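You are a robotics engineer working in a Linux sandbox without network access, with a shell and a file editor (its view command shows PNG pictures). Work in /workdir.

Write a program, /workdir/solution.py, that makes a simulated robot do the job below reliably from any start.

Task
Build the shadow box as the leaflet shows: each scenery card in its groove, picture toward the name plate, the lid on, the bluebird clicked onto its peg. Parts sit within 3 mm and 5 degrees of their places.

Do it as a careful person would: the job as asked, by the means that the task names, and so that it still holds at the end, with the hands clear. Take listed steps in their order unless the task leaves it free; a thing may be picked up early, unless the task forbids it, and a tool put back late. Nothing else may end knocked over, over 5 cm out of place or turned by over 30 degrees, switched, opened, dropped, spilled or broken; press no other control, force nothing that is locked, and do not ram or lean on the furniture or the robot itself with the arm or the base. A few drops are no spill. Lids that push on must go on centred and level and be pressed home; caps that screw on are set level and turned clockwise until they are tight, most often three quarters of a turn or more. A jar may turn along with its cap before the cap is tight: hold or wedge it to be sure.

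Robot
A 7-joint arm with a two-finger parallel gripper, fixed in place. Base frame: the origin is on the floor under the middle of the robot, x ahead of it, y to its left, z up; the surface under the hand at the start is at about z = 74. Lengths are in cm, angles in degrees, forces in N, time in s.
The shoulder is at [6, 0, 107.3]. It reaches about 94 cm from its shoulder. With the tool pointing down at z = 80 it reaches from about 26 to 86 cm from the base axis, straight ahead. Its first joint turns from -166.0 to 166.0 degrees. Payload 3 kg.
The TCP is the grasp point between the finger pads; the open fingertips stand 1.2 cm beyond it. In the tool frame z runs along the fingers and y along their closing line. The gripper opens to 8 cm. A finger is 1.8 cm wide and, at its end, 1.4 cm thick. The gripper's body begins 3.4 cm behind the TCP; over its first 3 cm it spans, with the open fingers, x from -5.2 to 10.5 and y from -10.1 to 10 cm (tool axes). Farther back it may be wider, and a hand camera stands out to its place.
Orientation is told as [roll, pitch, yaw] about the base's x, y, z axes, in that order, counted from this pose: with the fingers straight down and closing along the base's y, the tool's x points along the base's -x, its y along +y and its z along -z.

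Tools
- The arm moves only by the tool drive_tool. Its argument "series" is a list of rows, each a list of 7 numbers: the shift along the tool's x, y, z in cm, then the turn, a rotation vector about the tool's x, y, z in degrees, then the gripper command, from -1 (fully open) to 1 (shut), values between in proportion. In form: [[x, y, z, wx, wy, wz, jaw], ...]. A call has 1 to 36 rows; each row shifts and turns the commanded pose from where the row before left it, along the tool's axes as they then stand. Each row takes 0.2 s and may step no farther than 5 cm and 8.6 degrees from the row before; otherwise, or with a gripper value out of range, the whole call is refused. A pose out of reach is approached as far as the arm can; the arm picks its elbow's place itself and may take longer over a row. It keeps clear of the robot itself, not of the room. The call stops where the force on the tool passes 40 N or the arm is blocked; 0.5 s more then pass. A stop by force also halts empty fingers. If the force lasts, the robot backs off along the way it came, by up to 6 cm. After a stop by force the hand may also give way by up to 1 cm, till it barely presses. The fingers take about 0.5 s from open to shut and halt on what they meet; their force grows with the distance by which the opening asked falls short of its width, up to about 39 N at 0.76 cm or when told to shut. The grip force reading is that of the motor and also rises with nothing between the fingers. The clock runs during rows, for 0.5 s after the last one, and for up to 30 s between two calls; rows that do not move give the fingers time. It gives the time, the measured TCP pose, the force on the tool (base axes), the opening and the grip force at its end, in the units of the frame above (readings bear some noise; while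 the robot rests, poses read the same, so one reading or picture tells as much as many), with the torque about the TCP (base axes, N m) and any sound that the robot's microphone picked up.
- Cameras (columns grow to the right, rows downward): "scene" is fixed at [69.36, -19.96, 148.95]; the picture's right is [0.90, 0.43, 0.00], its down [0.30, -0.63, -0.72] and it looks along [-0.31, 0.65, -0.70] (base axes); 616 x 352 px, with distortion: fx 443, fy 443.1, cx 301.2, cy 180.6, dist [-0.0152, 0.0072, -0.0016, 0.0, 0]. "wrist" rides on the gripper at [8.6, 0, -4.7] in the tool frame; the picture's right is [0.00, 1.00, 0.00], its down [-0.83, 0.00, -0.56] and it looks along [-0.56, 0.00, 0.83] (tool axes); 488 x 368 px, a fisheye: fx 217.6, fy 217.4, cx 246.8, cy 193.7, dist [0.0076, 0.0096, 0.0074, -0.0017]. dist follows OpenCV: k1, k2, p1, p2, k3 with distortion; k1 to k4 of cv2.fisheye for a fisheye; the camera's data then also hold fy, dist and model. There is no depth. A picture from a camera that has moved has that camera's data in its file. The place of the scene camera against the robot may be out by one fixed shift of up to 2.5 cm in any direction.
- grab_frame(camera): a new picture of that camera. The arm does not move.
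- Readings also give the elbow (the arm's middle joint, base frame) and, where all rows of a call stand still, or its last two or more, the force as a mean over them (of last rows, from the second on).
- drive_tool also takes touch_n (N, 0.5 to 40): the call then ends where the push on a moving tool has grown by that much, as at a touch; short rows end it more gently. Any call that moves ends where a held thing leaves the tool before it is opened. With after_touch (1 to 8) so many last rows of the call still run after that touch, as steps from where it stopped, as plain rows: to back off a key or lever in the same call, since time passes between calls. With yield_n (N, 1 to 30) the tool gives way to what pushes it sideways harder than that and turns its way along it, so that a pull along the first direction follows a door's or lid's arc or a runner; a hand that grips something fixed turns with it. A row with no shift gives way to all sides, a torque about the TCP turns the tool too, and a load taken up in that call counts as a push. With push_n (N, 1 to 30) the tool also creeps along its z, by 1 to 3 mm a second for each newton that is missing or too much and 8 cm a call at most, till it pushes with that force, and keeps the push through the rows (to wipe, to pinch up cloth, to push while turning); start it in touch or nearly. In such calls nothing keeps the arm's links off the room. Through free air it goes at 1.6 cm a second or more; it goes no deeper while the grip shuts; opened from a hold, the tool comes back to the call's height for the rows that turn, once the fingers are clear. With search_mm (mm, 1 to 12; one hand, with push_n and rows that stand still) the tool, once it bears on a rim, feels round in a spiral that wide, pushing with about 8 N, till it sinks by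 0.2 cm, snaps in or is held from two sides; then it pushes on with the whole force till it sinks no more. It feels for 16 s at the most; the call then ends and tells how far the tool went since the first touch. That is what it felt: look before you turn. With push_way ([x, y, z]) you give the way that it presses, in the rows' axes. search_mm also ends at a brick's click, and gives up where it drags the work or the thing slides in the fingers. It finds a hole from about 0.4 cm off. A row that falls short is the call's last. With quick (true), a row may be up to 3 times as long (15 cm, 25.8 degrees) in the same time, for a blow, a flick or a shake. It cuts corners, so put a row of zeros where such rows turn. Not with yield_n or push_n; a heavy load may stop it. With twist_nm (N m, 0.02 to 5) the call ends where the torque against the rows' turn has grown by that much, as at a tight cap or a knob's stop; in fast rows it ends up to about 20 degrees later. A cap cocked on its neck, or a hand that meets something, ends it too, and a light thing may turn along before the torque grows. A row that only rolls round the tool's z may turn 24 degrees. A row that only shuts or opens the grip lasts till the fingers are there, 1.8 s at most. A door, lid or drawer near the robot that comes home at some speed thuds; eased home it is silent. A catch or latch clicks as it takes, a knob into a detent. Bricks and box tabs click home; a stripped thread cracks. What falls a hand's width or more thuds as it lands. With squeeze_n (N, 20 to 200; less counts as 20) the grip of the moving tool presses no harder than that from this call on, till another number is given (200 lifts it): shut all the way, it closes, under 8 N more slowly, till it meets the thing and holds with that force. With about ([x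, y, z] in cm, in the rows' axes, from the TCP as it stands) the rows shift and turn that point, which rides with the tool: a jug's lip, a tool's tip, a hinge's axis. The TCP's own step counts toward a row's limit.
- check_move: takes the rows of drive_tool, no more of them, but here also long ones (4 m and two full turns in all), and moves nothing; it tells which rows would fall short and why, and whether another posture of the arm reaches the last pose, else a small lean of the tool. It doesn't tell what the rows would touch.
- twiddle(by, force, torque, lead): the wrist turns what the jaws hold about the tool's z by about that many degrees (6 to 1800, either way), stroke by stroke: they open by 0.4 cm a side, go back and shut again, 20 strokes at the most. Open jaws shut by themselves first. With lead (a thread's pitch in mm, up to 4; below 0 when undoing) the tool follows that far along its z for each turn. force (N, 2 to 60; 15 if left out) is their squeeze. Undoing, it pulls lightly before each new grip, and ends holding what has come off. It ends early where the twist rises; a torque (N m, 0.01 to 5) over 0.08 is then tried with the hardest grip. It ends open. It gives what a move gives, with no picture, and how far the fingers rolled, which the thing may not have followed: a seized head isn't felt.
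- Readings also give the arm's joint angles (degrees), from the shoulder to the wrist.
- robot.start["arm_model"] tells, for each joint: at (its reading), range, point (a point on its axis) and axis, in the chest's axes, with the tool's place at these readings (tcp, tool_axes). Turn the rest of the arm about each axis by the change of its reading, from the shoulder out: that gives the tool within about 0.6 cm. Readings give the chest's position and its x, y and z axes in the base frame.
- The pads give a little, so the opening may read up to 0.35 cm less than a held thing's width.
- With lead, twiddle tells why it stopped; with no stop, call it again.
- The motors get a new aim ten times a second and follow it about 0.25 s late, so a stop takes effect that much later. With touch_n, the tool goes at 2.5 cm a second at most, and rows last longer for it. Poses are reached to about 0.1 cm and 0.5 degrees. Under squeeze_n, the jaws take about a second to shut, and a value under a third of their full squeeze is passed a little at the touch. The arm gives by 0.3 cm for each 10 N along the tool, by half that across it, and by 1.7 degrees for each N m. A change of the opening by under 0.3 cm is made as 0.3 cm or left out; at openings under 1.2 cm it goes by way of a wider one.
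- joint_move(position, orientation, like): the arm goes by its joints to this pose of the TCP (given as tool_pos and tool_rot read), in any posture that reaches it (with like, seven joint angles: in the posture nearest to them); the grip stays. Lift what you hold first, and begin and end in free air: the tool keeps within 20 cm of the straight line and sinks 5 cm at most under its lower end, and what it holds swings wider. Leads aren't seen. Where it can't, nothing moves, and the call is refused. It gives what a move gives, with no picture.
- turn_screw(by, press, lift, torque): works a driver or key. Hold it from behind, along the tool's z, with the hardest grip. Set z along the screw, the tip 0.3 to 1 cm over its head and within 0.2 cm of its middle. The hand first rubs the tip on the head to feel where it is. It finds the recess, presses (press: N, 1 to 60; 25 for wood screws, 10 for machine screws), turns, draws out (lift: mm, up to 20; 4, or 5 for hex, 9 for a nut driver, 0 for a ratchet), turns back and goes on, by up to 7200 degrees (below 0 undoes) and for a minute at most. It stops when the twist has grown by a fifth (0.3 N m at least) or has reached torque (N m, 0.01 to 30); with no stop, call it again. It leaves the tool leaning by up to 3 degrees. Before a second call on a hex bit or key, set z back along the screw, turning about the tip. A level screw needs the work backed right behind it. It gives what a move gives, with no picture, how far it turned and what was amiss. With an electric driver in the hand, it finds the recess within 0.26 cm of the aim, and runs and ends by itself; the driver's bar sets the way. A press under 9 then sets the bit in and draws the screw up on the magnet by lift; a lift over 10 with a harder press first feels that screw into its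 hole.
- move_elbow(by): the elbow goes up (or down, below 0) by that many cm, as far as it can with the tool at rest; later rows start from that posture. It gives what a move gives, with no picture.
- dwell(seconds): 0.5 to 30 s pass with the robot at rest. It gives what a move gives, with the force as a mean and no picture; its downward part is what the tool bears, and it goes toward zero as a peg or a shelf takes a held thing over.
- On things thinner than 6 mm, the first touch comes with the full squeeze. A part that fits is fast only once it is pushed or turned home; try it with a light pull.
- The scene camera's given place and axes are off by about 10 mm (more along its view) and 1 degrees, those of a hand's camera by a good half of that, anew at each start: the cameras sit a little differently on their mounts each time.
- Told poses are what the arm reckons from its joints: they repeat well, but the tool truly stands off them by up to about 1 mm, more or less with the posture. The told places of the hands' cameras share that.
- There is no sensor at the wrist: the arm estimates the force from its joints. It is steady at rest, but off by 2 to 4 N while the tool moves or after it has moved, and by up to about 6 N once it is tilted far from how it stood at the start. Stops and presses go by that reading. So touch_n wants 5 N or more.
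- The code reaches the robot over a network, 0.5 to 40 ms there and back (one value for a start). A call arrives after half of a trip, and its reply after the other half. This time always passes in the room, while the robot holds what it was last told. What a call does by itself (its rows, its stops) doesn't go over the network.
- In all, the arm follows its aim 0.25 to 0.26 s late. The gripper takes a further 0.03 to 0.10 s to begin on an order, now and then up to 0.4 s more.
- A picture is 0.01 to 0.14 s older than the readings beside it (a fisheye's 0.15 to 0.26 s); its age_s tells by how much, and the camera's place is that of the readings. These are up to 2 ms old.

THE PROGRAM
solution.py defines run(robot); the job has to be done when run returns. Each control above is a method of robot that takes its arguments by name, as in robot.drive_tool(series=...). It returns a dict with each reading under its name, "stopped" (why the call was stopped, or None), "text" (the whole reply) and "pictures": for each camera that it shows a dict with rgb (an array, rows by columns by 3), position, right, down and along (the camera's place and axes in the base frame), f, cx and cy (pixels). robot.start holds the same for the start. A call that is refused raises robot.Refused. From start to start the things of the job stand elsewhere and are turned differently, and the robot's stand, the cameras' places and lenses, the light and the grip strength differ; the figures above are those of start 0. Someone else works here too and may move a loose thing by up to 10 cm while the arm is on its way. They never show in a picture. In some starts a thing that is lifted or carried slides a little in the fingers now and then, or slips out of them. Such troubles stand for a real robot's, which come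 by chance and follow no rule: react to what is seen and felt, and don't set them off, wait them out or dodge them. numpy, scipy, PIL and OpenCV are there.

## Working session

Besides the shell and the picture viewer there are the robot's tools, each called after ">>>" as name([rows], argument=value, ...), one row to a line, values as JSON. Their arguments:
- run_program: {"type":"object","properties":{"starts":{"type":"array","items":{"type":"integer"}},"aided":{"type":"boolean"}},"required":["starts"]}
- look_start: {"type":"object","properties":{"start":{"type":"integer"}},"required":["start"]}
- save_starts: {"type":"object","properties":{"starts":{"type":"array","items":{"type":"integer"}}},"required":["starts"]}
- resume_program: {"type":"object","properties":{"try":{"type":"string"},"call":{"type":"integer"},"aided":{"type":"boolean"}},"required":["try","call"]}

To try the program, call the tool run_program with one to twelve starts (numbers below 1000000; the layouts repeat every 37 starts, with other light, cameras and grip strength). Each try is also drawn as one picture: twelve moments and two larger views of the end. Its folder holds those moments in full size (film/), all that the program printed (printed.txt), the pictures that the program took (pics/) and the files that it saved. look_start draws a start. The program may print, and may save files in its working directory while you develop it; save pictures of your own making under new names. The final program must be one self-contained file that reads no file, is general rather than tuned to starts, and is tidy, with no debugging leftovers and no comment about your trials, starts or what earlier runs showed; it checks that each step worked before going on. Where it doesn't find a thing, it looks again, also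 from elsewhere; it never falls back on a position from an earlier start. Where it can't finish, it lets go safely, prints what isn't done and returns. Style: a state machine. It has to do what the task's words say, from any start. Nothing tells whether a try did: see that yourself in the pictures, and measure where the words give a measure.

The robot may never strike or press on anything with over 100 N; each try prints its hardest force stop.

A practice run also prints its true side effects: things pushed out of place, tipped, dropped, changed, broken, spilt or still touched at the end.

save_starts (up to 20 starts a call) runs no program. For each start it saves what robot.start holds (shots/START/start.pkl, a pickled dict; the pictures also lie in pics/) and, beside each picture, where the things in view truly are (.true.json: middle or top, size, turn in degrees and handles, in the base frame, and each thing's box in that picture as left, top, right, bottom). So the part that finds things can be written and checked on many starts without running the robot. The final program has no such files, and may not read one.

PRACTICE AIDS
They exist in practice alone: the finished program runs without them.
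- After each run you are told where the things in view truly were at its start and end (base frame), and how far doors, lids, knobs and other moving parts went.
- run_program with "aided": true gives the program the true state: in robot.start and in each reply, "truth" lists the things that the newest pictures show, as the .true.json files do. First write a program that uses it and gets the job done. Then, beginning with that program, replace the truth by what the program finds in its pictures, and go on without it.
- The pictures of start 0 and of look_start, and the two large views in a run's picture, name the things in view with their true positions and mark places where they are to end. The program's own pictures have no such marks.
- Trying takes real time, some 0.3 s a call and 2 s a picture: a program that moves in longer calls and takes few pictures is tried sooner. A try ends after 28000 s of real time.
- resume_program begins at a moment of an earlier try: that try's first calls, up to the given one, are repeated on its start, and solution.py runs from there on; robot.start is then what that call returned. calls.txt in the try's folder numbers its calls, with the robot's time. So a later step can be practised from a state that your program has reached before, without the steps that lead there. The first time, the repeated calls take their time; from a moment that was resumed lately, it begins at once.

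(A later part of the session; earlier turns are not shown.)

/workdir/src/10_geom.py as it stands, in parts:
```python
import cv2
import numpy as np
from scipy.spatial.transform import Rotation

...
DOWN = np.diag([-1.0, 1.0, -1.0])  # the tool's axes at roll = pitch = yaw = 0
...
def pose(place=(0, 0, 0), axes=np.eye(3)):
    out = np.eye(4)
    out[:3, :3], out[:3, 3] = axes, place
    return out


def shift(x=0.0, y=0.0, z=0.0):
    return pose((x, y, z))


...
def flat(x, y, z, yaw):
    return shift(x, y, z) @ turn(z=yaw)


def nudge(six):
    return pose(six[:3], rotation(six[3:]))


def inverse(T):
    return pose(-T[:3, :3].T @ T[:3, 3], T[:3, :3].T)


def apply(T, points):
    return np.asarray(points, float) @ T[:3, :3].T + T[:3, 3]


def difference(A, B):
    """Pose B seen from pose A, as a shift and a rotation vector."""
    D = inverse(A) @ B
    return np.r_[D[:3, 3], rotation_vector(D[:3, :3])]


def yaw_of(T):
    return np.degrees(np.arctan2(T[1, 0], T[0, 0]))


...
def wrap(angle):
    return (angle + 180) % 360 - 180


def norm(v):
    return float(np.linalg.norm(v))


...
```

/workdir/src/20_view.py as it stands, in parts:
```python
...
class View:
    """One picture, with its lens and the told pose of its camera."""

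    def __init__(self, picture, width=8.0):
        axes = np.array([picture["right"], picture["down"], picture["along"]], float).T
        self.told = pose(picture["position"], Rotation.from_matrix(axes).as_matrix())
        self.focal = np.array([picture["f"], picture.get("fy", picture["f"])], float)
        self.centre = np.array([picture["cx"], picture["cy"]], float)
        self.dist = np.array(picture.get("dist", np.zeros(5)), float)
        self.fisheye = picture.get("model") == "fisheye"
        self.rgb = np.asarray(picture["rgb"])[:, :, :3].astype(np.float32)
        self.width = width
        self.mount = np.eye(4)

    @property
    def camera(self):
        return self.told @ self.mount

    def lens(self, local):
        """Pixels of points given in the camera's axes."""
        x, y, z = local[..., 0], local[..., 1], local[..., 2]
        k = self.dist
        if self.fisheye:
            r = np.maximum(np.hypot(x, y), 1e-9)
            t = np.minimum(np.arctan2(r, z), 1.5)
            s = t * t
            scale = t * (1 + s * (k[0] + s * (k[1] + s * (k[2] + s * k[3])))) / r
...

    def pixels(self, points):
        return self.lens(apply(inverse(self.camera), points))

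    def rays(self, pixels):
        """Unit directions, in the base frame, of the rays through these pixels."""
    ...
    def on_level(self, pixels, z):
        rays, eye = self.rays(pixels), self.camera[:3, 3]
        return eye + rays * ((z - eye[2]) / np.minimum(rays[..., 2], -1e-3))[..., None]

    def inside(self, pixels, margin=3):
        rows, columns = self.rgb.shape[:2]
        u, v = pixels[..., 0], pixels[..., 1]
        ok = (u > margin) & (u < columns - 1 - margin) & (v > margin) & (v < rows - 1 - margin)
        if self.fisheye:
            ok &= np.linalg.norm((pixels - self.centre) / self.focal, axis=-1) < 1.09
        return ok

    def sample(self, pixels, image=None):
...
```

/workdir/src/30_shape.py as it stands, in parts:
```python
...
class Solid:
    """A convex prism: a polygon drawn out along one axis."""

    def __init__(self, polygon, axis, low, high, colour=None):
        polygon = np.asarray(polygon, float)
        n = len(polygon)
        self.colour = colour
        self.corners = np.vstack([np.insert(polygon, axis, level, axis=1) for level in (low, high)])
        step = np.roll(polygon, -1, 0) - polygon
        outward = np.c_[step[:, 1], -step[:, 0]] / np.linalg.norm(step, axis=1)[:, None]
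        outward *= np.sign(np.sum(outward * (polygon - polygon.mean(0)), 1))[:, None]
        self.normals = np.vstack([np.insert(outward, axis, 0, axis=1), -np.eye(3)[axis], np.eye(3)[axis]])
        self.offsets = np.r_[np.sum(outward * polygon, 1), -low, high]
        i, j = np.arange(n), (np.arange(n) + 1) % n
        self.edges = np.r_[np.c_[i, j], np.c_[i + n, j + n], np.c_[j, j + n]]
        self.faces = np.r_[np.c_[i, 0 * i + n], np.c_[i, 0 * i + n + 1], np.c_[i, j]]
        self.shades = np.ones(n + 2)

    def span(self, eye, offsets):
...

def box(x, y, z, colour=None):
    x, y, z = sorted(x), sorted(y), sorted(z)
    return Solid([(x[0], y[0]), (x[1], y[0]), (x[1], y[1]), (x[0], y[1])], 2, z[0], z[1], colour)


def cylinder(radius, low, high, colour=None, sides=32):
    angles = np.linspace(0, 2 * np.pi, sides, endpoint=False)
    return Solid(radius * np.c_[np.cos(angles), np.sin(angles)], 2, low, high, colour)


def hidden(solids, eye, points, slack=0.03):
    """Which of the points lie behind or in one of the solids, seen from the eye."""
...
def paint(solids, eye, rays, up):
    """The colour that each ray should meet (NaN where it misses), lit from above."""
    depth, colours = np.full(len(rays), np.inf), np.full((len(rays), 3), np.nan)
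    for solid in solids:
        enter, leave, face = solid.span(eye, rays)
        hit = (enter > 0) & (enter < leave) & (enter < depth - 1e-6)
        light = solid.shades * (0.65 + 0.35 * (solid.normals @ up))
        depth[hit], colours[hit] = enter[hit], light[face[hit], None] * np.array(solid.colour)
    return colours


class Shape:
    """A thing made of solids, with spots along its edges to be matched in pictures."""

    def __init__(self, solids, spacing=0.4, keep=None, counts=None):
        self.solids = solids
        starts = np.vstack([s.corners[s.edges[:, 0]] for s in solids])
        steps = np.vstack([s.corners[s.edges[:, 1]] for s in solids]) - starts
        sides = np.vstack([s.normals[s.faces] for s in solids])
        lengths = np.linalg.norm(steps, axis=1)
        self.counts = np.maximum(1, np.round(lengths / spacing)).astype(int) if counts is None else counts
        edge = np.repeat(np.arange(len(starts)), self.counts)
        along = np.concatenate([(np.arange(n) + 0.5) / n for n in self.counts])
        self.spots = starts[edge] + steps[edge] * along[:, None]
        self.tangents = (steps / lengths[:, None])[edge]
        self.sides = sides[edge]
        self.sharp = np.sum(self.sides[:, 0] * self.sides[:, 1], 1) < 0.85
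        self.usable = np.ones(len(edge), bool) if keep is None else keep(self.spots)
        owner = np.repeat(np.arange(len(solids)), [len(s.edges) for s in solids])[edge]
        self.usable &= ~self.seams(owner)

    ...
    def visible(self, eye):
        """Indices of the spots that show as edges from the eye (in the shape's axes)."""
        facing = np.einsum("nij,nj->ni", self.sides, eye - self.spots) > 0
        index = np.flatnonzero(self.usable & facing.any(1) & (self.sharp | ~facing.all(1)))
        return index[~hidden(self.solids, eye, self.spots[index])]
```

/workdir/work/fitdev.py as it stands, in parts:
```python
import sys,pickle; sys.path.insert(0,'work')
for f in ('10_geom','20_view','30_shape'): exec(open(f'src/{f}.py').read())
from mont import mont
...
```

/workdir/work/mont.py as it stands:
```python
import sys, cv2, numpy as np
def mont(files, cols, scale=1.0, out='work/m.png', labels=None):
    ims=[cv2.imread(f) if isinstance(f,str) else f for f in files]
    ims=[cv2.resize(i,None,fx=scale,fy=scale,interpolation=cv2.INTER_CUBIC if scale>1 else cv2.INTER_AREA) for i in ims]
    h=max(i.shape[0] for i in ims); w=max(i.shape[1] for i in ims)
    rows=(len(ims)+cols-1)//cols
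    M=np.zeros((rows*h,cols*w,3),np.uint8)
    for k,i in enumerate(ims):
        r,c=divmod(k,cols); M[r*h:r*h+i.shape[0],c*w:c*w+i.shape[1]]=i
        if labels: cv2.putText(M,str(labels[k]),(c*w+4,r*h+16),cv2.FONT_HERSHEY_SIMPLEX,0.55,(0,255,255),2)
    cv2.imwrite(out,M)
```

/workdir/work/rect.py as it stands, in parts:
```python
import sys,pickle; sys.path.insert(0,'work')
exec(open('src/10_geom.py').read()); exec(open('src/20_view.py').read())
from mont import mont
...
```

View /workdir/work/a.png

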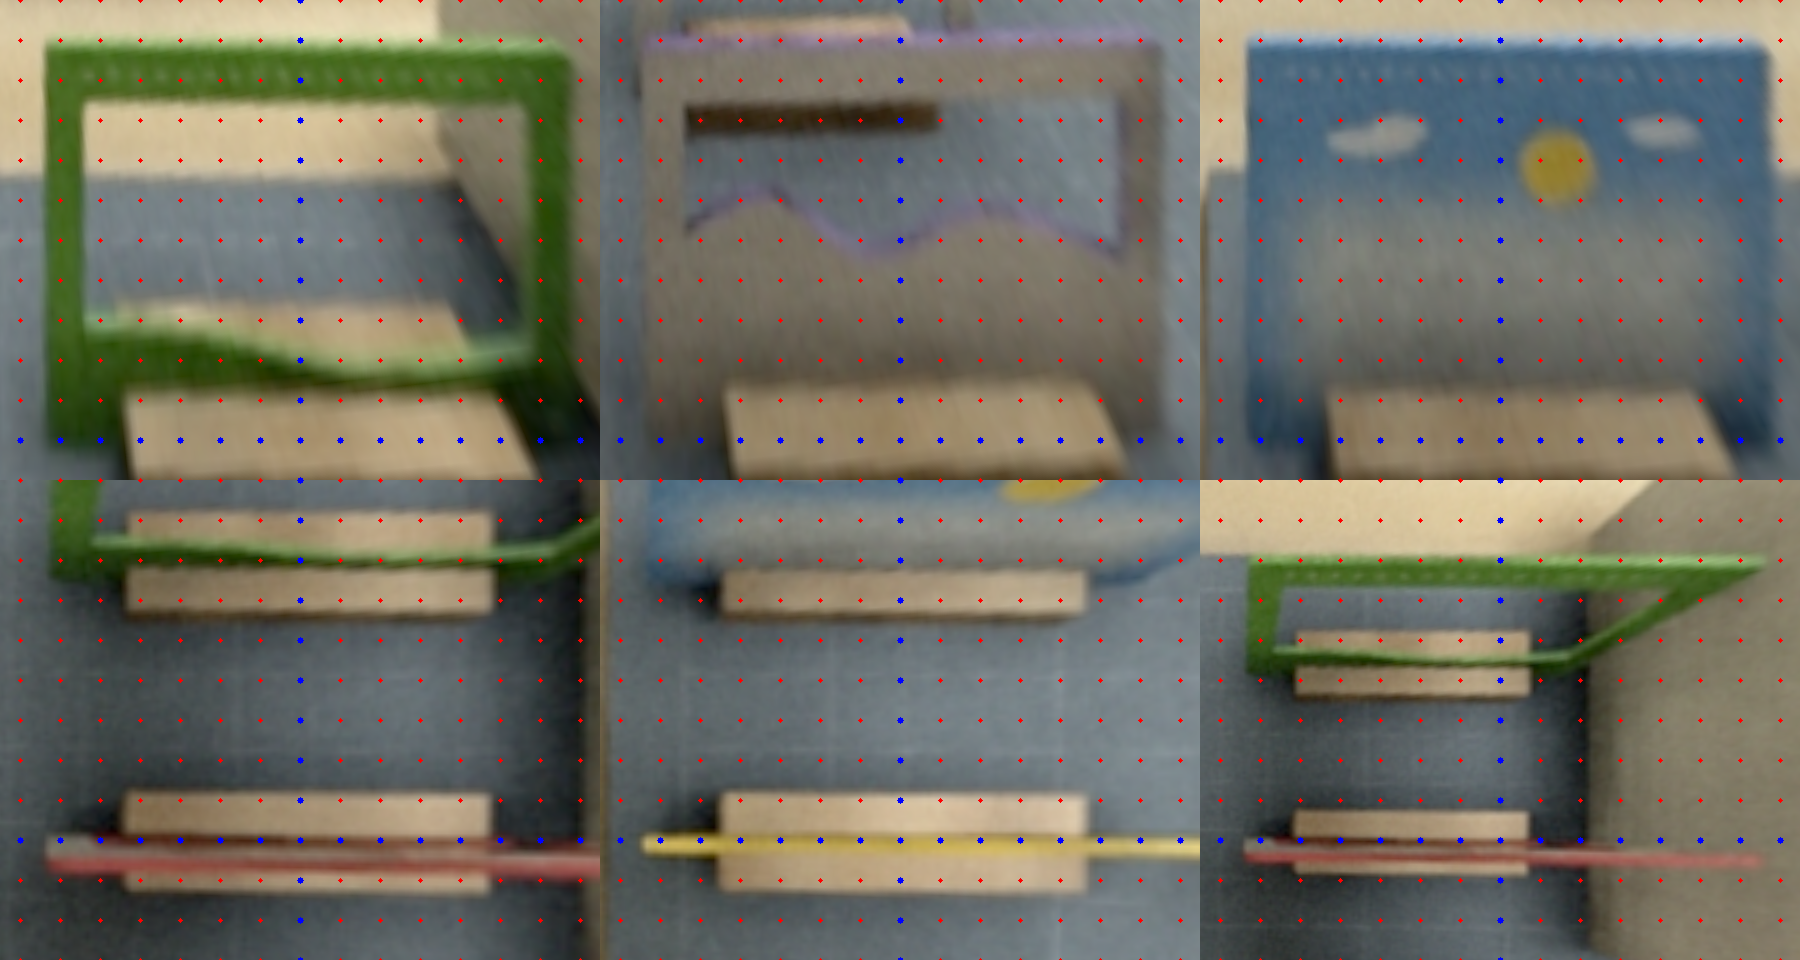

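```bash
cd /workdir; cp src/20_view.py work/old20.py; cp src/30_shape.py work/old30.py
sed -i "s#for f in ('10_geom','20_view','30_shape'): exec(open(f'src/{f}.py').read())#for f in ('src/10_geom','work/old20','work/old30'): exec(open(f+'.py').read())#" work/fitdev.py
python3 - <<'E'
s=open('src/20_view.py').read()
s=s.replace("def __init__(self, picture, width=8.0):","def __init__(self, picture, gains=1.0):")
s=s.replace("""[:, :, :3].astype(np.float32)
        self.width = width
        self.mount = np.eye(4)
""","""[:, :, :3].astype(np.float32) * np.float32(gains)
        self.mount = np.eye(4)  # the true camera as seen from the told one
        self.screens = []  # (solids, pose) of what rides with the camera and hides things
""")
s=s.replace('''    def pixels(self, points):''','''    @property
    def eye(self):
        return self.camera[:3, 3]

    def pixels(self, points):''')
s=s.replace("rays, eye = self.rays(pixels), self.camera[:3, 3]","rays, eye = self.rays(pixels), self.eye")
s=s.replace('''    def inside(self, pixels, margin=3):
        rows, columns = self.rgb.shape[:2]
        u, v = pixels[..., 0], pixels[..., 1]
        ok = (u > margin) & (u < columns - 1 - margin) & (v > margin) & (v < rows - 1 - margin)
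        if self.fisheye:
            ok &= np.linalg.norm((pixels - self.centre) / self.focal, axis=-1) < 1.09
        return ok
''','''    def shows(self, points, screens=()):
        """Which of the points lie in the picture with nothing known in front of them."""
        local = apply(inverse(self.camera), points.reshape(-1, 3))
        u, v = self.lens(local).T
        rows, columns = self.rgb.shape[:2]
        ok = (u > 3) & (u < columns - 4) & (v > 3) & (v < rows - 4)
        ok &= local[:, 2] > 0.47 * np.linalg.norm(local, axis=1)
        for solids, place in [*self.screens, *screens]:
            back = inverse(place)
            ok[ok] = ~hidden(solids, apply(back, self.eye), apply(back, points.reshape(-1, 3)[ok]))
        return ok.reshape(points.shape[:-1])
''')
s+='''

def tint(rgb):
    """Colour as two log ratios and a lightly weighted brightness, so that shade counts little."""
    r, g, b = np.moveaxis(np.log(np.asarray(rgb, np.float32) + 12), -1, 0)
    return np.stack([r - g, b - g, 0.1 * (r + g + b)], -1)


def unlikeness(rgb, colour):
    return np.linalg.norm(tint(rgb) - tint(colour), axis=-1)

'''
open('src/20_view.py','w').write(s)
s=open('src/30_shape.py').read()
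s=s.replace("def __init__(self, polygon, axis, low, high, colour=None):","def __init__(self, polygon, axis, low, high, colour=(0, 0, 0)):")
s=s.replace("self.shades = np.ones(n + 2)\n",'''self.colours = np.tile(np.array(colour, float), (n + 2, 1))

    def coat(self, direction, colour):
        """Gives the face that looks in this direction a colour of its own."""
        self.colours[self.normals @ direction > 0.99] = colour
        return self
''')
s=s.replace("def box(x, y, z, colour=None):","def box(x, y, z, colour=(0, 0, 0)):").replace("def cylinder(radius, low, high, colour=None, sides=32):","def cylinder(radius, low, high, colour, sides):")
s=s.replace("light = solid.shades * (0.65 + 0.35 * (solid.normals @ up))\n        depth[hit], colours[hit] = enter[hit], light[face[hit], None] * np.array(solid.colour)","lit = solid.colours * (0.65 + 0.35 * (solid.normals @ up))[:, None]\n        depth[hit], colours[hit] = enter[hit], lit[face[hit]]")
s=s.replace("def __init__(self, solids, spacing=0.4, keep=None, counts=None):","def __init__(self, solids, spacing, keep=None):")
s=s.replace("self.counts = np.maximum(1, np.round(lengths / spacing)).astype(int) if counts is None else counts","counts = np.maximum(1, np.round(lengths / spacing)).astype(int)").replace("self.counts","counts")
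open('src/30_shape.py','w').write(s)
E
cat > src/40_kit.py <<'E'

# ---------------------------------------------------------------- the kit and the hand

# The leaflet's order, from the back groove to the one at the name plate.
CARDS = ("blue", "purple", "teal", "green", "brown", "yellow", "red")
CARD_COLOURS = {
    "blue": (70, 125, 175), "purple": (105, 60, 145), "teal": (20, 110, 110), "green": (70, 130, 35),
    "brown": (110, 60, 35), "yellow": (200, 165, 35), "red": (160, 35, 35),
}
CARD_BACK = (150, 138, 122)
MAT, TABLE, WOOD, WALNUT = (100, 112, 120), (220, 192, 135), (195, 160, 105), (115, 78, 58)
CREAM, BRASS, SHADOW = (205, 200, 180), (205, 185, 100), (48, 38, 24)
BIRD_BLUE, BIRD_WING, BIRD_BREAST = (70, 120, 185), (50, 78, 145), (215, 115, 50)

BOARD_LENGTH, BOARD_WIDTH, BOARD_THICKNESS = 84.0, 31.0, 0.9
TABLE_LEVEL = 74.0
STANDS = [(-34.5, y) for y in (10.5, 3.5, -3.5)] + [(-18.5, y) for y in (10.5, 3.5, -3.5, -10.5)]
CARD_WIDTH, CARD_HEIGHT, CARD_THICKNESS = 13.0, 10.0, 0.2
FRAME_HEIGHT, FRAME_FLOOR = 11.7, 1.55
GROOVES = 2.4 * (3 - np.arange(7))
LID_SKIRT, LID_TOP, LID_BLOCK, LID_PEG = 0.8, 1.2, 3.4, 4.4
BIRD_HEIGHT, BIRD_THICKNESS, BIRD_TIPS = 3.65, 1.4, 3.0


def board_solids():
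    """Origin in the middle of the top; the card stands are at the -x end."""
    x, y = BOARD_LENGTH / 2, BOARD_WIDTH / 2
    solids = [box((-x, x), (-y, y), (-BOARD_THICKNESS, 0), MAT)]
    for x, y in STANDS:
        solids += [box((x - 4.55, x + 4.55), (y + s * 0.15, y + s * 1.22), (0, 1.6), WOOD) for s in (-1, 1)]
    return solids


def card_solid(colour):
    """Origin in the middle of the lower edge; the picture faces -y."""
    x, y = CARD_WIDTH / 2, CARD_THICKNESS / 2
    return box((-x, x), (-y, y), (0, CARD_HEIGHT), CARD_COLOURS[colour]).coat((0, 1, 0), CARD_BACK)


def frame_solids():
    """Origin in the middle of the foot; the name plate is at -y."""
    top, floor, end = FRAME_HEIGHT, FRAME_FLOOR, 8.6
    solids = [
        box((-6.65, 6.65), (-end, end), (0, floor), (150, 145, 130)),
        box((-6.0, 6.0), (-10.4, -end), (0, 1.2), WALNUT),
        box((-3.8, 3.8), (-10.15, -8.9), (0.1, 1.22), BRASS),
    ]

    def flank(groove, side):
        return [(groove + side * 0.44, top), (groove + side * 0.15, top - 0.44), (groove + side * 0.15, floor)]

    fronts = [flank(g, 1) for g in GROOVES] + [[(-end, top), (-end, floor)]]
    backs = [[(end, top), (end, floor)]] + [flank(g, -1) for g in GROOVES]
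    for s in (-1, 1):
        solids.append(box((s * 6.65, s * 7.6), (-end, end), (0, top), CREAM).coat((-s, 0, 0), SHADOW))
        for front, back in zip(fronts, backs):
            rib = Solid(front + back[::-1], 0, *sorted((s * 5.96, s * 6.65)), WOOD)
            rib.colours[(np.abs(rib.normals[:, 1]) > 0.99) & (rib.offsets < end - 0.1)] = SHADOW
            solids.append(rib)
    return solids


def lid_solids():
    """Origin in the middle of the skirt's lower rim; the middle bar runs along y."""
    z = (LID_SKIRT, LID_TOP)
    solids = [
        box((-0.9, 0.9), (-7.82, 7.82), z, WALNUT),
        box((-1.1, 1.1), (-2.4, 2.4), (LID_TOP, LID_BLOCK), WOOD),
        cylinder(0.27, LID_BLOCK, LID_PEG - 0.05, WOOD, 12),
    ]
    for s in (-1, 1):
        solids += [
            box((s * 6.22, s * 8.2), (-9.2, 9.2), z, WALNUT),
            box((-6.22, 6.22), (s * 7.82, s * 9.2), z, WALNUT),
            box((s * 7.8, s * 8.2), (-9.2, 9.2), (0, LID_SKIRT), WALNUT),
            box((-7.8, 7.8), (s * 8.8, s * 9.2), (0, LID_SKIRT), WALNUT),
        ]
    return solids


BIRD_OUTLINE = [
    [(-2.48, 2.93), (-2.42, 3.22), (-2.25, 3.33), (-2.02, 3.25), (-1.15, 2.74), (-1.45, 2.33), (-2.3, 2.73)],
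    [(-1.45, 2.33), (-1.15, 2.74), (0.2, 2.76), (1.7, 2.58), (1.58, 2.24), (1.4, 1.83), (1.15, 1.48),
     (0.8, 1.22), (-0.4, 1.2), (-0.8, 1.4), (-1.1, 1.68)],
    [(0.2, 2.76), (0.65, 3.43), (0.95, 3.65), (1.3, 3.69), (1.55, 3.58), (1.85, 3.25), (1.85, 2.8), (1.7, 2.58)],
    [(1.85, 3.25), (2.4, 3.0), (1.85, 2.8)],
]
BIRD_PATCHES = [
    (BIRD_WING, [(-1.38, 2.38), (-1.08, 2.7), (0.2, 2.74), (0.55, 2.55), (-0.55, 2.04), (-1.05, 2.08)]),
    (BIRD_BREAST, [(0.2, 1.85), (0.38, 2.3), (0.75, 2.55), (1.2, 2.57), (1.58, 2.32), (1.39, 1.84),
                   (1.14, 1.49), (0.79, 1.23), (0.45, 1.22), (0.26, 1.5)]),
]


def bird_solids():
    """Origin at the mouth of the socket; the beak points along x."""
    half = BIRD_THICKNESS / 2
    solids = [cylinder(1.1, 0, 1.2, WOOD, 24)]
    solids += [Solid(outline, 1, -half, half, BIRD_BLUE) for outline in BIRD_OUTLINE]
    for colour, outline in BIRD_PATCHES:
        solids += [Solid(outline, 1, *sorted((s * (half - 0.002), s * (half + 0.002))), colour) for s in (-1, 1)]
    return solids


def hand_solids(width, margin=0.0):
    """The fingers at this opening, the gripper's body and what stands out from it, in tool axes."""
    m, half = margin, width / 2
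    solids = [box((-2.4 - m, 2.4 + m), (-10.2 - m, 10.2 + m), (-12, -3.4 + m))]
    solids.append(box((-5.2 - m, -2.4), (-2.6 - m, 2.6 + m), (-12, -4.45 + m)))
    for s in (-1, 1):
        solids.append(box((-0.9 - m, 0.9 + m), (s * (half - m / 2), s * (half + 1.4 + m)), (-1.1 - m, 1.2 + m)))
        solids.append(box((-1.1 - m, 1.1 + m), (s * (half + 0.6), s * (half + 2.7 + m)), (-3.4, -0.9 + m)))
    return solids


BOARD = Shape(board_solids(), 0.8, lambda p: (np.abs(p[:, 2]) < 0.01) & (np.abs(p[:, :2]).sum(1) > 0) | (p[:, 2] > 1.5))
FRAME = Shape(frame_solids(), 0.35, lambda p: p[:, 2] > 0.05)
ROUGH_FRAME = Shape(FRAME.solids, 1.0, lambda p: p[:, 2] > 0.05)
LID = Shape(lid_solids(), 0.3, lambda p: p[:, 2] > LID_TOP - 0.2)
BIRD = Shape(bird_solids(), 0.15)
CARD_SHAPES = {c: Shape([card_solid(c)], 0.2, lambda p: p[:, 2] > 2.0) for c in CARDS}

E
cat > src/50_match.py <<'E'

# ---------------------------------------------------------------- matching shapes to pictures

Sighting = namedtuple("Sighting", "pose score count")
Edges = namedtuple("Edges", "spots pixels normals weights expected")


def match_edges(view, shape, place, reach, screens):
    """For each edge spot in sight, the likeliest picture edge within reach pixels across it."""
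    eye = apply(inverse(place), view.eye)
    index = shape.visible(eye)
    index = index[view.shows(apply(place, shape.spots[index]), screens)]
    spots = shape.spots[index]
    pixels = view.pixels(apply(place, spots))
    along = view.pixels(apply(place, spots + 0.02 * shape.tangents[index])) - pixels
    along /= np.linalg.norm(along, axis=1, keepdims=True) + 1e-9
    across = np.c_[-along[:, 1], along[:, 0]]
    before, after = (paint(shape.solids, eye, view.rays(pixels + d * across) @ place[:3, :3], place[2, :3])
                     for d in (-0.7, 0.7))
    outline = np.isnan(before[:, 0]) != np.isnan(after[:, 0])
    change = np.nan_to_num(after - before)
    useful = outline | (np.linalg.norm(change, axis=1) > 20)
    spots, pixels, along, across, before, after, outline, change = (
        a[useful] for a in (spots, pixels, along, across, before, after, outline, change))

    steps = np.arange(-reach - 2, reach + 2.01, 0.5)
    line = pixels[:, None] + across[:, None] * steps[:, None]
    profile = sum(view.sample(line + d * along[:, None]) for d in (-1, 0, 1)) / 3
    slope = profile[:, 4:-2] - profile[:, 2:-4]
    change /= np.linalg.norm(change, axis=1, keepdims=True) + 1e-9
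    strength = np.where(outline[:, None], np.linalg.norm(slope, axis=-1), np.einsum("nsc,nc->ns", slope, change))
    # On an outline the background is unknown, but the inner side should look more like the thing.
    own = np.nan_to_num(np.fmax(before, after))[:, None]
    likeness = unlikeness(profile[:, 6:], own) - unlikeness(profile[:, :-6], own)
    likeness *= np.where(np.isnan(after[:, :1]), 1, -1)
    belief = np.where(outline[:, None], np.clip(0.7 + 4 * likeness, 0.2, 1), 1)
    steps = steps[3:-3]
    merit = np.minimum(strength, 35) * belief * np.exp(-0.5 * (steps / (0.7 * reach)) ** 2)
    middle = strength[:, 1:-1]
    merit = np.where((middle >= strength[:, :-2]) & (middle > strength[:, 2:]) & (middle > 4), merit[:, 1:-1], 0)
    row, best = np.arange(len(spots)), merit.argmax(1) + 1
    a, b, c = (strength[row, best + d] for d in (-1, 0, 1))
    offset = steps[best] + 0.25 * (a - c) / np.minimum(a - 2 * b + c, -1e-6)
    found = merit.max(1) > 0
    weights = np.minimum(b / 20, 1) * belief[row, best]
    return Edges(spots[found], (pixels + across * offset[:, None])[found], across[found], weights[found], len(spots))


def fit(shape, start, views, leeway, reaches=(5, 3, 2, 2), screens=(), mount_leeway=None):
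    """Moves the shape from its start until its edges lie on those of the pictures.

    leeway holds the spread expected along and about the shape's axes. With mount_leeway the
    camera's seat on the hand is solved for too, and left in the views. The score is the share
    of the expected edges that the pictures bear out.
    """
    spread = np.array([*leeway, *(mount_leeway or ())], float)
    x, mount = np.zeros(len(spread)), views[0].mount

    def placed(x):
        if mount_leeway:
            for view in views:
                view.mount = mount @ nudge(x[6:])
        return start @ nudge(x[:6])

    def misses(x):
        place = placed(x)
        return np.concatenate([np.sum((view.pixels(apply(place, e.spots)) - e.pixels) * e.normals, 1)
                               for view, e in zip(views, edges)])

    for reach in reaches:
        place = placed(x)
        edges = [match_edges(view, shape, place, reach, screens) for view in views]
        weights, miss = np.concatenate([e.weights for e in edges]), misses(x)
        slopes = np.stack([(misses(x + 1e-3 * unit) - miss) / 1e-3 for unit in np.eye(len(x))], 1)
        step = np.zeros(len(x))
        for _ in range(8):
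            w = weights / (1 + ((miss + slopes @ step) / max(0.4, reach / 4)) ** 2)
            step = -np.linalg.solve(slopes.T @ (slopes * w[:, None]) + np.diag(spread ** -2.0),
                                    slopes.T @ (w * miss) + x / spread ** 2)
        x = x + step
    expected = sum(e.expected for e in edges)
    score = np.sum(np.minimum(2 * weights, 1) * (np.abs(misses(x)) < 0.8)) / max(expected, 1)
    return Sighting(placed(x), float(score), expected)


class Plan:
    """A grid of points on a level plane, for looking at pictures as if from straight above."""

    def __init__(self, place, half_length, half_width, cell):
        self.place, self.cell = place, cell
        self.xs, self.ys = np.arange(-half_length, half_length, cell), np.arange(-half_width, half_width, cell)
        x, y = np.meshgrid(self.xs, self.ys)
        self.points = apply(place, np.stack([x, y, 0 * x], -1))

    def picture(self, view, screens=()):
        return view.sample(view.pixels(self.points)), view.shows(self.points, screens)

    def pose_at(self, row, column, yaw):
        return self.place @ flat(self.xs[column], self.ys[row], 0, yaw)


def correlate(image, kernel):
    return cv2.filter2D(np.float32(image), -1, np.float32(kernel), borderType=cv2.BORDER_CONSTANT)


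def peaks(scores, plan, yaws, count, apart):
    """The poses of the best scores (by yaw, row and column), each well apart from the others."""
    scores, out, cells = scores.copy(), [], int(apart / plan.cell)
    for _ in range(count):
        k, row, column = np.unravel_index(scores.argmax(), scores.shape)
        out.append(plan.pose_at(row, column, yaws[k]))
        near = np.abs(wrap(2 * (yaws - yaws[k]))) < 40
        scores[near, max(row - cells, 0):row + cells + 1, max(column - cells, 0):column + cells + 1] = -np.inf
    return out


def search_board(views):
    """Where a board-sized patch is much bluer than the table round it."""
    plan = Plan(shift(30, 0, TABLE_LEVEL + BOARD_THICKNESS), 110, 130, 1.5)
    x, y = np.meshgrid(*[np.arange(-36, 37) * plan.cell] * 2)
    yaws = np.arange(0, 180, 3.0)
    scores = np.zeros((len(yaws), *plan.points.shape[:2]))
    for view in views:
        rgb, seen = plan.picture(view)
        blue = np.log((rgb[..., 2] + 12) / (rgb[..., 0] + 12))
        seen &= rgb.sum(-1) > 60
        for k, yaw in enumerate(np.radians(yaws)):
            outside = np.maximum(np.abs(x * np.cos(yaw) + y * np.sin(yaw)) - BOARD_LENGTH / 2,
                                 np.abs(y * np.cos(yaw) - x * np.sin(yaw)) - BOARD_WIDTH / 2)
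            means, shares = [], []
            for band in ((outside < 0) & (outside > -6), (outside > 0) & (outside < 4)):
                shares.append(correlate(seen, band / band.sum()))
                means.append(correlate(blue * seen, band / band.sum()) / np.maximum(shares[-1], 0.05))
            scores[k] += (means[0] - means[1]) * np.minimum(*shares)
    distance = np.linalg.norm(plan.points[..., :2], axis=-1)
    scores[:, (distance < 35) | (distance > 95)] = -np.inf
    return peaks(scores, plan, yaws, 1, 0)[0]


def search_outline(shape, level, views, area, half_length, half_width, count, screens=()):
    """Likely poses, up to a half turn, of a shape that stands on the area: by its edges at one level."""
    plan = Plan(area @ shift(z=level), half_length + 13, half_width + 13, 0.3)
    field, weight = 0, 1e-6
    for view in views:
        rgb, seen = plan.picture(view, screens)
        slope = cv2.Sobel(rgb, cv2.CV_32F, 1, 0) / 8 + 1j * cv2.Sobel(rgb, cv2.CV_32F, 0, 1) / 8
        doubled = np.sum(slope ** 2, -1)
        trust = seen / np.sum((plan.points - view.eye) ** 2, -1) ** 2 * 1e6
        field, weight = field + trust * doubled / (np.abs(doubled) + 150), weight + trust
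    field = [cv2.GaussianBlur(np.float32(part(field / weight)), None, 0.8) for part in (np.real, np.imag)]
    chosen = shape.usable & (np.abs(shape.spots[:, 2] - level) < 0.01)
    spots, tangents = shape.spots[chosen] @ [1, 1j, 0], shape.tangents[chosen] @ [1, 1j, 0]
    yaws, scores = np.arange(0, 180, 3.0), []
    for spin in np.exp(1j * np.radians(yaws)):
        kernel, cells = np.zeros((91, 91), complex), spots * spin / plan.cell
        np.add.at(kernel, (np.rint(cells.imag).astype(int) + 45, np.rint(cells.real).astype(int) + 45),
                  -(tangents * spin) ** 2)
        scores.append(correlate(field[0], kernel.real) + correlate(field[1], kernel.imag))
    scores = np.array(scores)
    scores[:, np.abs(plan.ys) > half_width] = scores[:, :, np.abs(plan.xs) > half_length] = -np.inf
    return [place @ shift(z=-level) for place in peaks(scores, plan, yaws, count, 2.0)]


def best_of(sightings):
    return max(sightings, key=lambda s: s.score * min(s.count, 60))

E
sed -i 's/^import cv2$/from collections import Counter, namedtuple\n\nimport cv2/; s/^from scipy.spatial.transform/from scipy.optimize import linear_sum_assignment\nfrom scipy.spatial.transform/' src/10_geom.py
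sed -i 's/^BOARD = Shape.*/BOARD = Shape(board_solids(), 0.8, lambda p: (np.abs(p[:, 2]) < 0.01) | (p[:, 2] > 1.5))/' src/40_kit.py
cat > work/lib.py <<'E'
import sys,pickle,json,glob,time
sys.path.insert(0,'/workdir/work')
for _f in sorted(glob.glob('/workdir/src/*.py')): exec(compile(open(_f).read(),_f,'exec'))
from mont import mont
np.set_printoptions(suppress=True,linewidth=200,precision=2)
def draw(v,items,scale=2,crop=None,gamma=0.75):
    im=(255*np.clip(v.rgb[:,:,::-1]/255,0,1)**gamma).astype(np.uint8); im=cv2.resize(im,None,fx=scale,fy=scale,interpolation=cv2.INTER_CUBIC)
    for sh,T in items:
        P=apply(T,sh.spots[sh.visible(apply(inverse(T),v.eye))]); P=P[v.shows(P)]
        for u in v.pixels(P): cv2.circle(im,tuple(np.round(((u+0.5)*scale-0.5)*8).astype(int)),6,(0,0,255),-1,cv2.LINE_AA,3)
    if crop: im=im[crop[1]*scale:crop[3]*scale,crop[0]*scale:crop[2]*scale]
    return im
def start_truth(i):
    T={}
    for c in ('scene','wrist'):
        for t in json.load(open(f'/workdir/shots/{i%37}/pics/000_{c}.true.json'))['things']: T[t['name']]=t
    bl=T['blue scenery card']; T['B']=flat(*bl['centre'][:2],74.9,bl['yaw'])@shift(34.5,-10.5)
    return T
E
cat > work/t_board.py <<'E'
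from lib import *
out=[]
for i in range(37):
    s=pickle.load(open(f'shots/{i}/start.pkl','rb')); V=[View(p) for p in s['pictures'].values()]
    tool=pose(s['tool_pos'],DOWN); V[1].screens=[(hand_solids(8,0.8),tool)]
    B=search_board(V); d=difference(start_truth(i)['B'],B); d[5]=wrap(2*d[5])/2
    out.append('%d:%.0f,%.0f,%.0f'%(i,d[0],d[1],wrap(2*(yaw_of(B)-yaw_of(start_truth(i)['B'])))/2))
print(' '.join(out))
E
time python3 work/t_board.py
```

```text
0:-0,1,0 1:1,-1,2 2:-1,2,0 3:-1,-0,0 4:1,2,5 5:-0,-4,5 6:-1,-3,5 7:-0,1,-3 8:-2,2,-4 9:-0,-2,0 10:-0,-1,5 11:0,-2,0 12:-0,-0,0 13:-0,-2,3 14:0,-1,5 15:-3,1,-4 16:0,0,0 17:-3,2,-1 18:-5,2,-3 19:-0,1,-4 20:-0,-2,3 21:2,1,-1 22:-0,-0,7 23:0,-1,1 24:-2,1,-1 25:-0,-0,0 26:-2,0,2 27:2,-0,3 28:-1,1,0 29:-0,-4,-1 30:3,-2,0 31:-1,1,-1 32:-0,2,0 33:-1,-0,0 34:-0,-2,-2 35:-2,2,0 36:-2,-0,1
real	0m27.530s
user	0m27.228s
sys	0m0.348s
```

```bash
cd /workdir; ls; ls src work runs; cat src/10_geom.py src/20_view.py
```

```text
pics
runs
shots
solution.py
src
start0
work
runs:
003_start15
004_start35
005_start15
006_start35
007_start9

src:
10_geom.py
20_view.py
30_shape.py
40_kit.py
50_match.py

work:
a.png
arm_dev.py
b.png
base_dev.py
c.png
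cams.py
d.png
ex1.py
ex2.py
ex3.py
fitdev.py
lib.py
m_frame.py
m_lid.py
m_noise.py
mont.py
names.py
old20.py
old30.py
r2.py
r3.py
rect.py
t_board.py
tab.py
from collections import Counter, namedtuple

import cv2
import numpy as np
from scipy.optimize import linear_sum_assignment
from scipy.spatial.transform import Rotation

# ---------------------------------------------------------------- geometry (cm, degrees)

DOWN = np.diag([-1.0, 1.0, -1.0])  # the tool's axes at roll = pitch = yaw = 0


def rotation(vector):
    return Rotation.from_rotvec(np.asarray(vector, float), degrees=True).as_matrix()


def rotation_vector(matrix):
    return Rotation.from_matrix(matrix).as_rotvec(degrees=True)


def pose(place=(0, 0, 0), axes=np.eye(3)):
    out = np.eye(4)
    out[:3, :3], out[:3, 3] = axes, place
    return out


def shift(x=0.0, y=0.0, z=0.0):
    return pose((x, y, z))


def turn(x=0.0, y=0.0, z=0.0):
    return pose(axes=rotation((x, y, z)))


def flat(x, y, z, yaw):
    return shift(x, y, z) @ turn(z=yaw)


def nudge(six):
    return pose(six[:3], rotation(six[3:]))


def inverse(T):
    return pose(-T[:3, :3].T @ T[:3, 3], T[:3, :3].T)


def apply(T, points):
    return np.asarray(points, float) @ T[:3, :3].T + T[:3, 3]


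def difference(A, B):
    """Pose B seen from pose A, as a shift and a rotation vector."""
    D = inverse(A) @ B
    return np.r_[D[:3, 3], rotation_vector(D[:3, :3])]


def yaw_of(T):
    return np.degrees(np.arctan2(T[1, 0], T[0, 0]))


def lean_of(T):
    return np.degrees(np.arccos(np.clip(T[2, 2], -1, 1)))


def wrap(angle):
    return (angle + 180) % 360 - 180


def norm(v):
    return float(np.linalg.norm(v))


FLIP = pose(axes=DOWN)


# ---------------------------------------------------------------- cameras


class View:
    """One picture, with its lens and the told pose of its camera."""

    def __init__(self, picture, gains=1.0):
        axes = np.array([picture["right"], picture["down"], picture["along"]], float).T
        self.told = pose(picture["position"], Rotation.from_matrix(axes).as_matrix())
        self.focal = np.array([picture["f"], picture.get("fy", picture["f"])], float)
        self.centre = np.array([picture["cx"], picture["cy"]], float)
        self.dist = np.array(picture.get("dist", np.zeros(5)), float)
        self.fisheye = picture.get("model") == "fisheye"
        self.rgb = np.asarray(picture["rgb"])[:, :, :3].astype(np.float32) * np.float32(gains)
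        self.mount = np.eye(4)  # the true camera as seen from the told one
        self.screens = []  # (solids, pose) of what rides with the camera and hides things

    @property
    def camera(self):
        return self.told @ self.mount

    def lens(self, local):
        """Pixels of points given in the camera's axes."""
        x, y, z = local[..., 0], local[..., 1], local[..., 2]
        k = self.dist
        if self.fisheye:
            r = np.maximum(np.hypot(x, y), 1e-9)
            t = np.minimum(np.arctan2(r, z), 1.5)
            s = t * t
            scale = t * (1 + s * (k[0] + s * (k[1] + s * (k[2] + s * k[3])))) / r
            a, b = x * scale, y * scale
        else:
            z = np.maximum(z, 1e-3)
            x, y = np.clip(x / z, -3, 3), np.clip(y / z, -3, 3)
            s = x * x + y * y
            scale = 1 + s * (k[0] + s * (k[1] + s * k[4]))
            a = x * scale + 2 * k[2] * x * y + k[3] * (s + 2 * x * x)
            b = y * scale + k[2] * (s + 2 * y * y) + 2 * k[3] * x * y
        return np.stack([a, b], -1) * self.focal + self.centre

    @property
    def eye(self):
        return self.camera[:3, 3]

    def pixels(self, points):
        return self.lens(apply(inverse(self.camera), points))

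    def rays(self, pixels):
        """Unit directions, in the base frame, of the rays through these pixels."""
        pixels = np.asarray(pixels, float)
        aim = (pixels - self.centre) / self.focal
        guess = aim.copy()
        for _ in range(8):
            if self.fisheye:
                t = np.maximum(np.linalg.norm(guess, axis=-1, keepdims=True), 1e-9)
                local = np.concatenate([guess / t * np.sin(t), np.cos(t)], -1)
            else:
                local = np.concatenate([guess, np.ones_like(guess[..., :1])], -1)
            guess = guess + aim - (self.lens(local) - self.centre) / self.focal
        local /= np.linalg.norm(local, axis=-1, keepdims=True)
        return local @ self.camera[:3, :3].T

    def on_level(self, pixels, z):
        rays, eye = self.rays(pixels), self.eye
        return eye + rays * ((z - eye[2]) / np.minimum(rays[..., 2], -1e-3))[..., None]

    def shows(self, points, screens=()):
        """Which of the points lie in the picture with nothing known in front of them."""
        local = apply(inverse(self.camera), points.reshape(-1, 3))
        u, v = self.lens(local).T
        rows, columns = self.rgb.shape[:2]
        ok = (u > 3) & (u < columns - 4) & (v > 3) & (v < rows - 4)
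        ok &= local[:, 2] > 0.47 * np.linalg.norm(local, axis=1)
        for solids, place in [*self.screens, *screens]:
            back = inverse(place)
            ok[ok] = ~hidden(solids, apply(back, self.eye), apply(back, points.reshape(-1, 3)[ok]))
        return ok.reshape(points.shape[:-1])

    def sample(self, pixels, image=None):
        image = self.rgb if image is None else image
        spots = np.asarray(pixels, np.float32).reshape(-1, 2)
        count = len(spots)
        spots = np.pad(spots, ((0, 512 - count % 512), (0, 0))).reshape(-1, 512, 2)
        values = cv2.remap(image, spots, None, cv2.INTER_LINEAR, borderMode=cv2.BORDER_REPLICATE)
        return values.reshape(-1, *image.shape[2:])[:count].reshape(*np.shape(pixels)[:-1], *image.shape[2:])



def tint(rgb):
    """Colour as two log ratios and a lightly weighted brightness, so that shade counts little."""
    r, g, b = np.moveaxis(np.log(np.asarray(rgb, np.float32) + 12), -1, 0)
    return np.stack([r - g, b - g, 0.1 * (r + g + b)], -1)


def unlikeness(rgb, colour):
    return np.linalg.norm(tint(rgb) - tint(colour), axis=-1)
```

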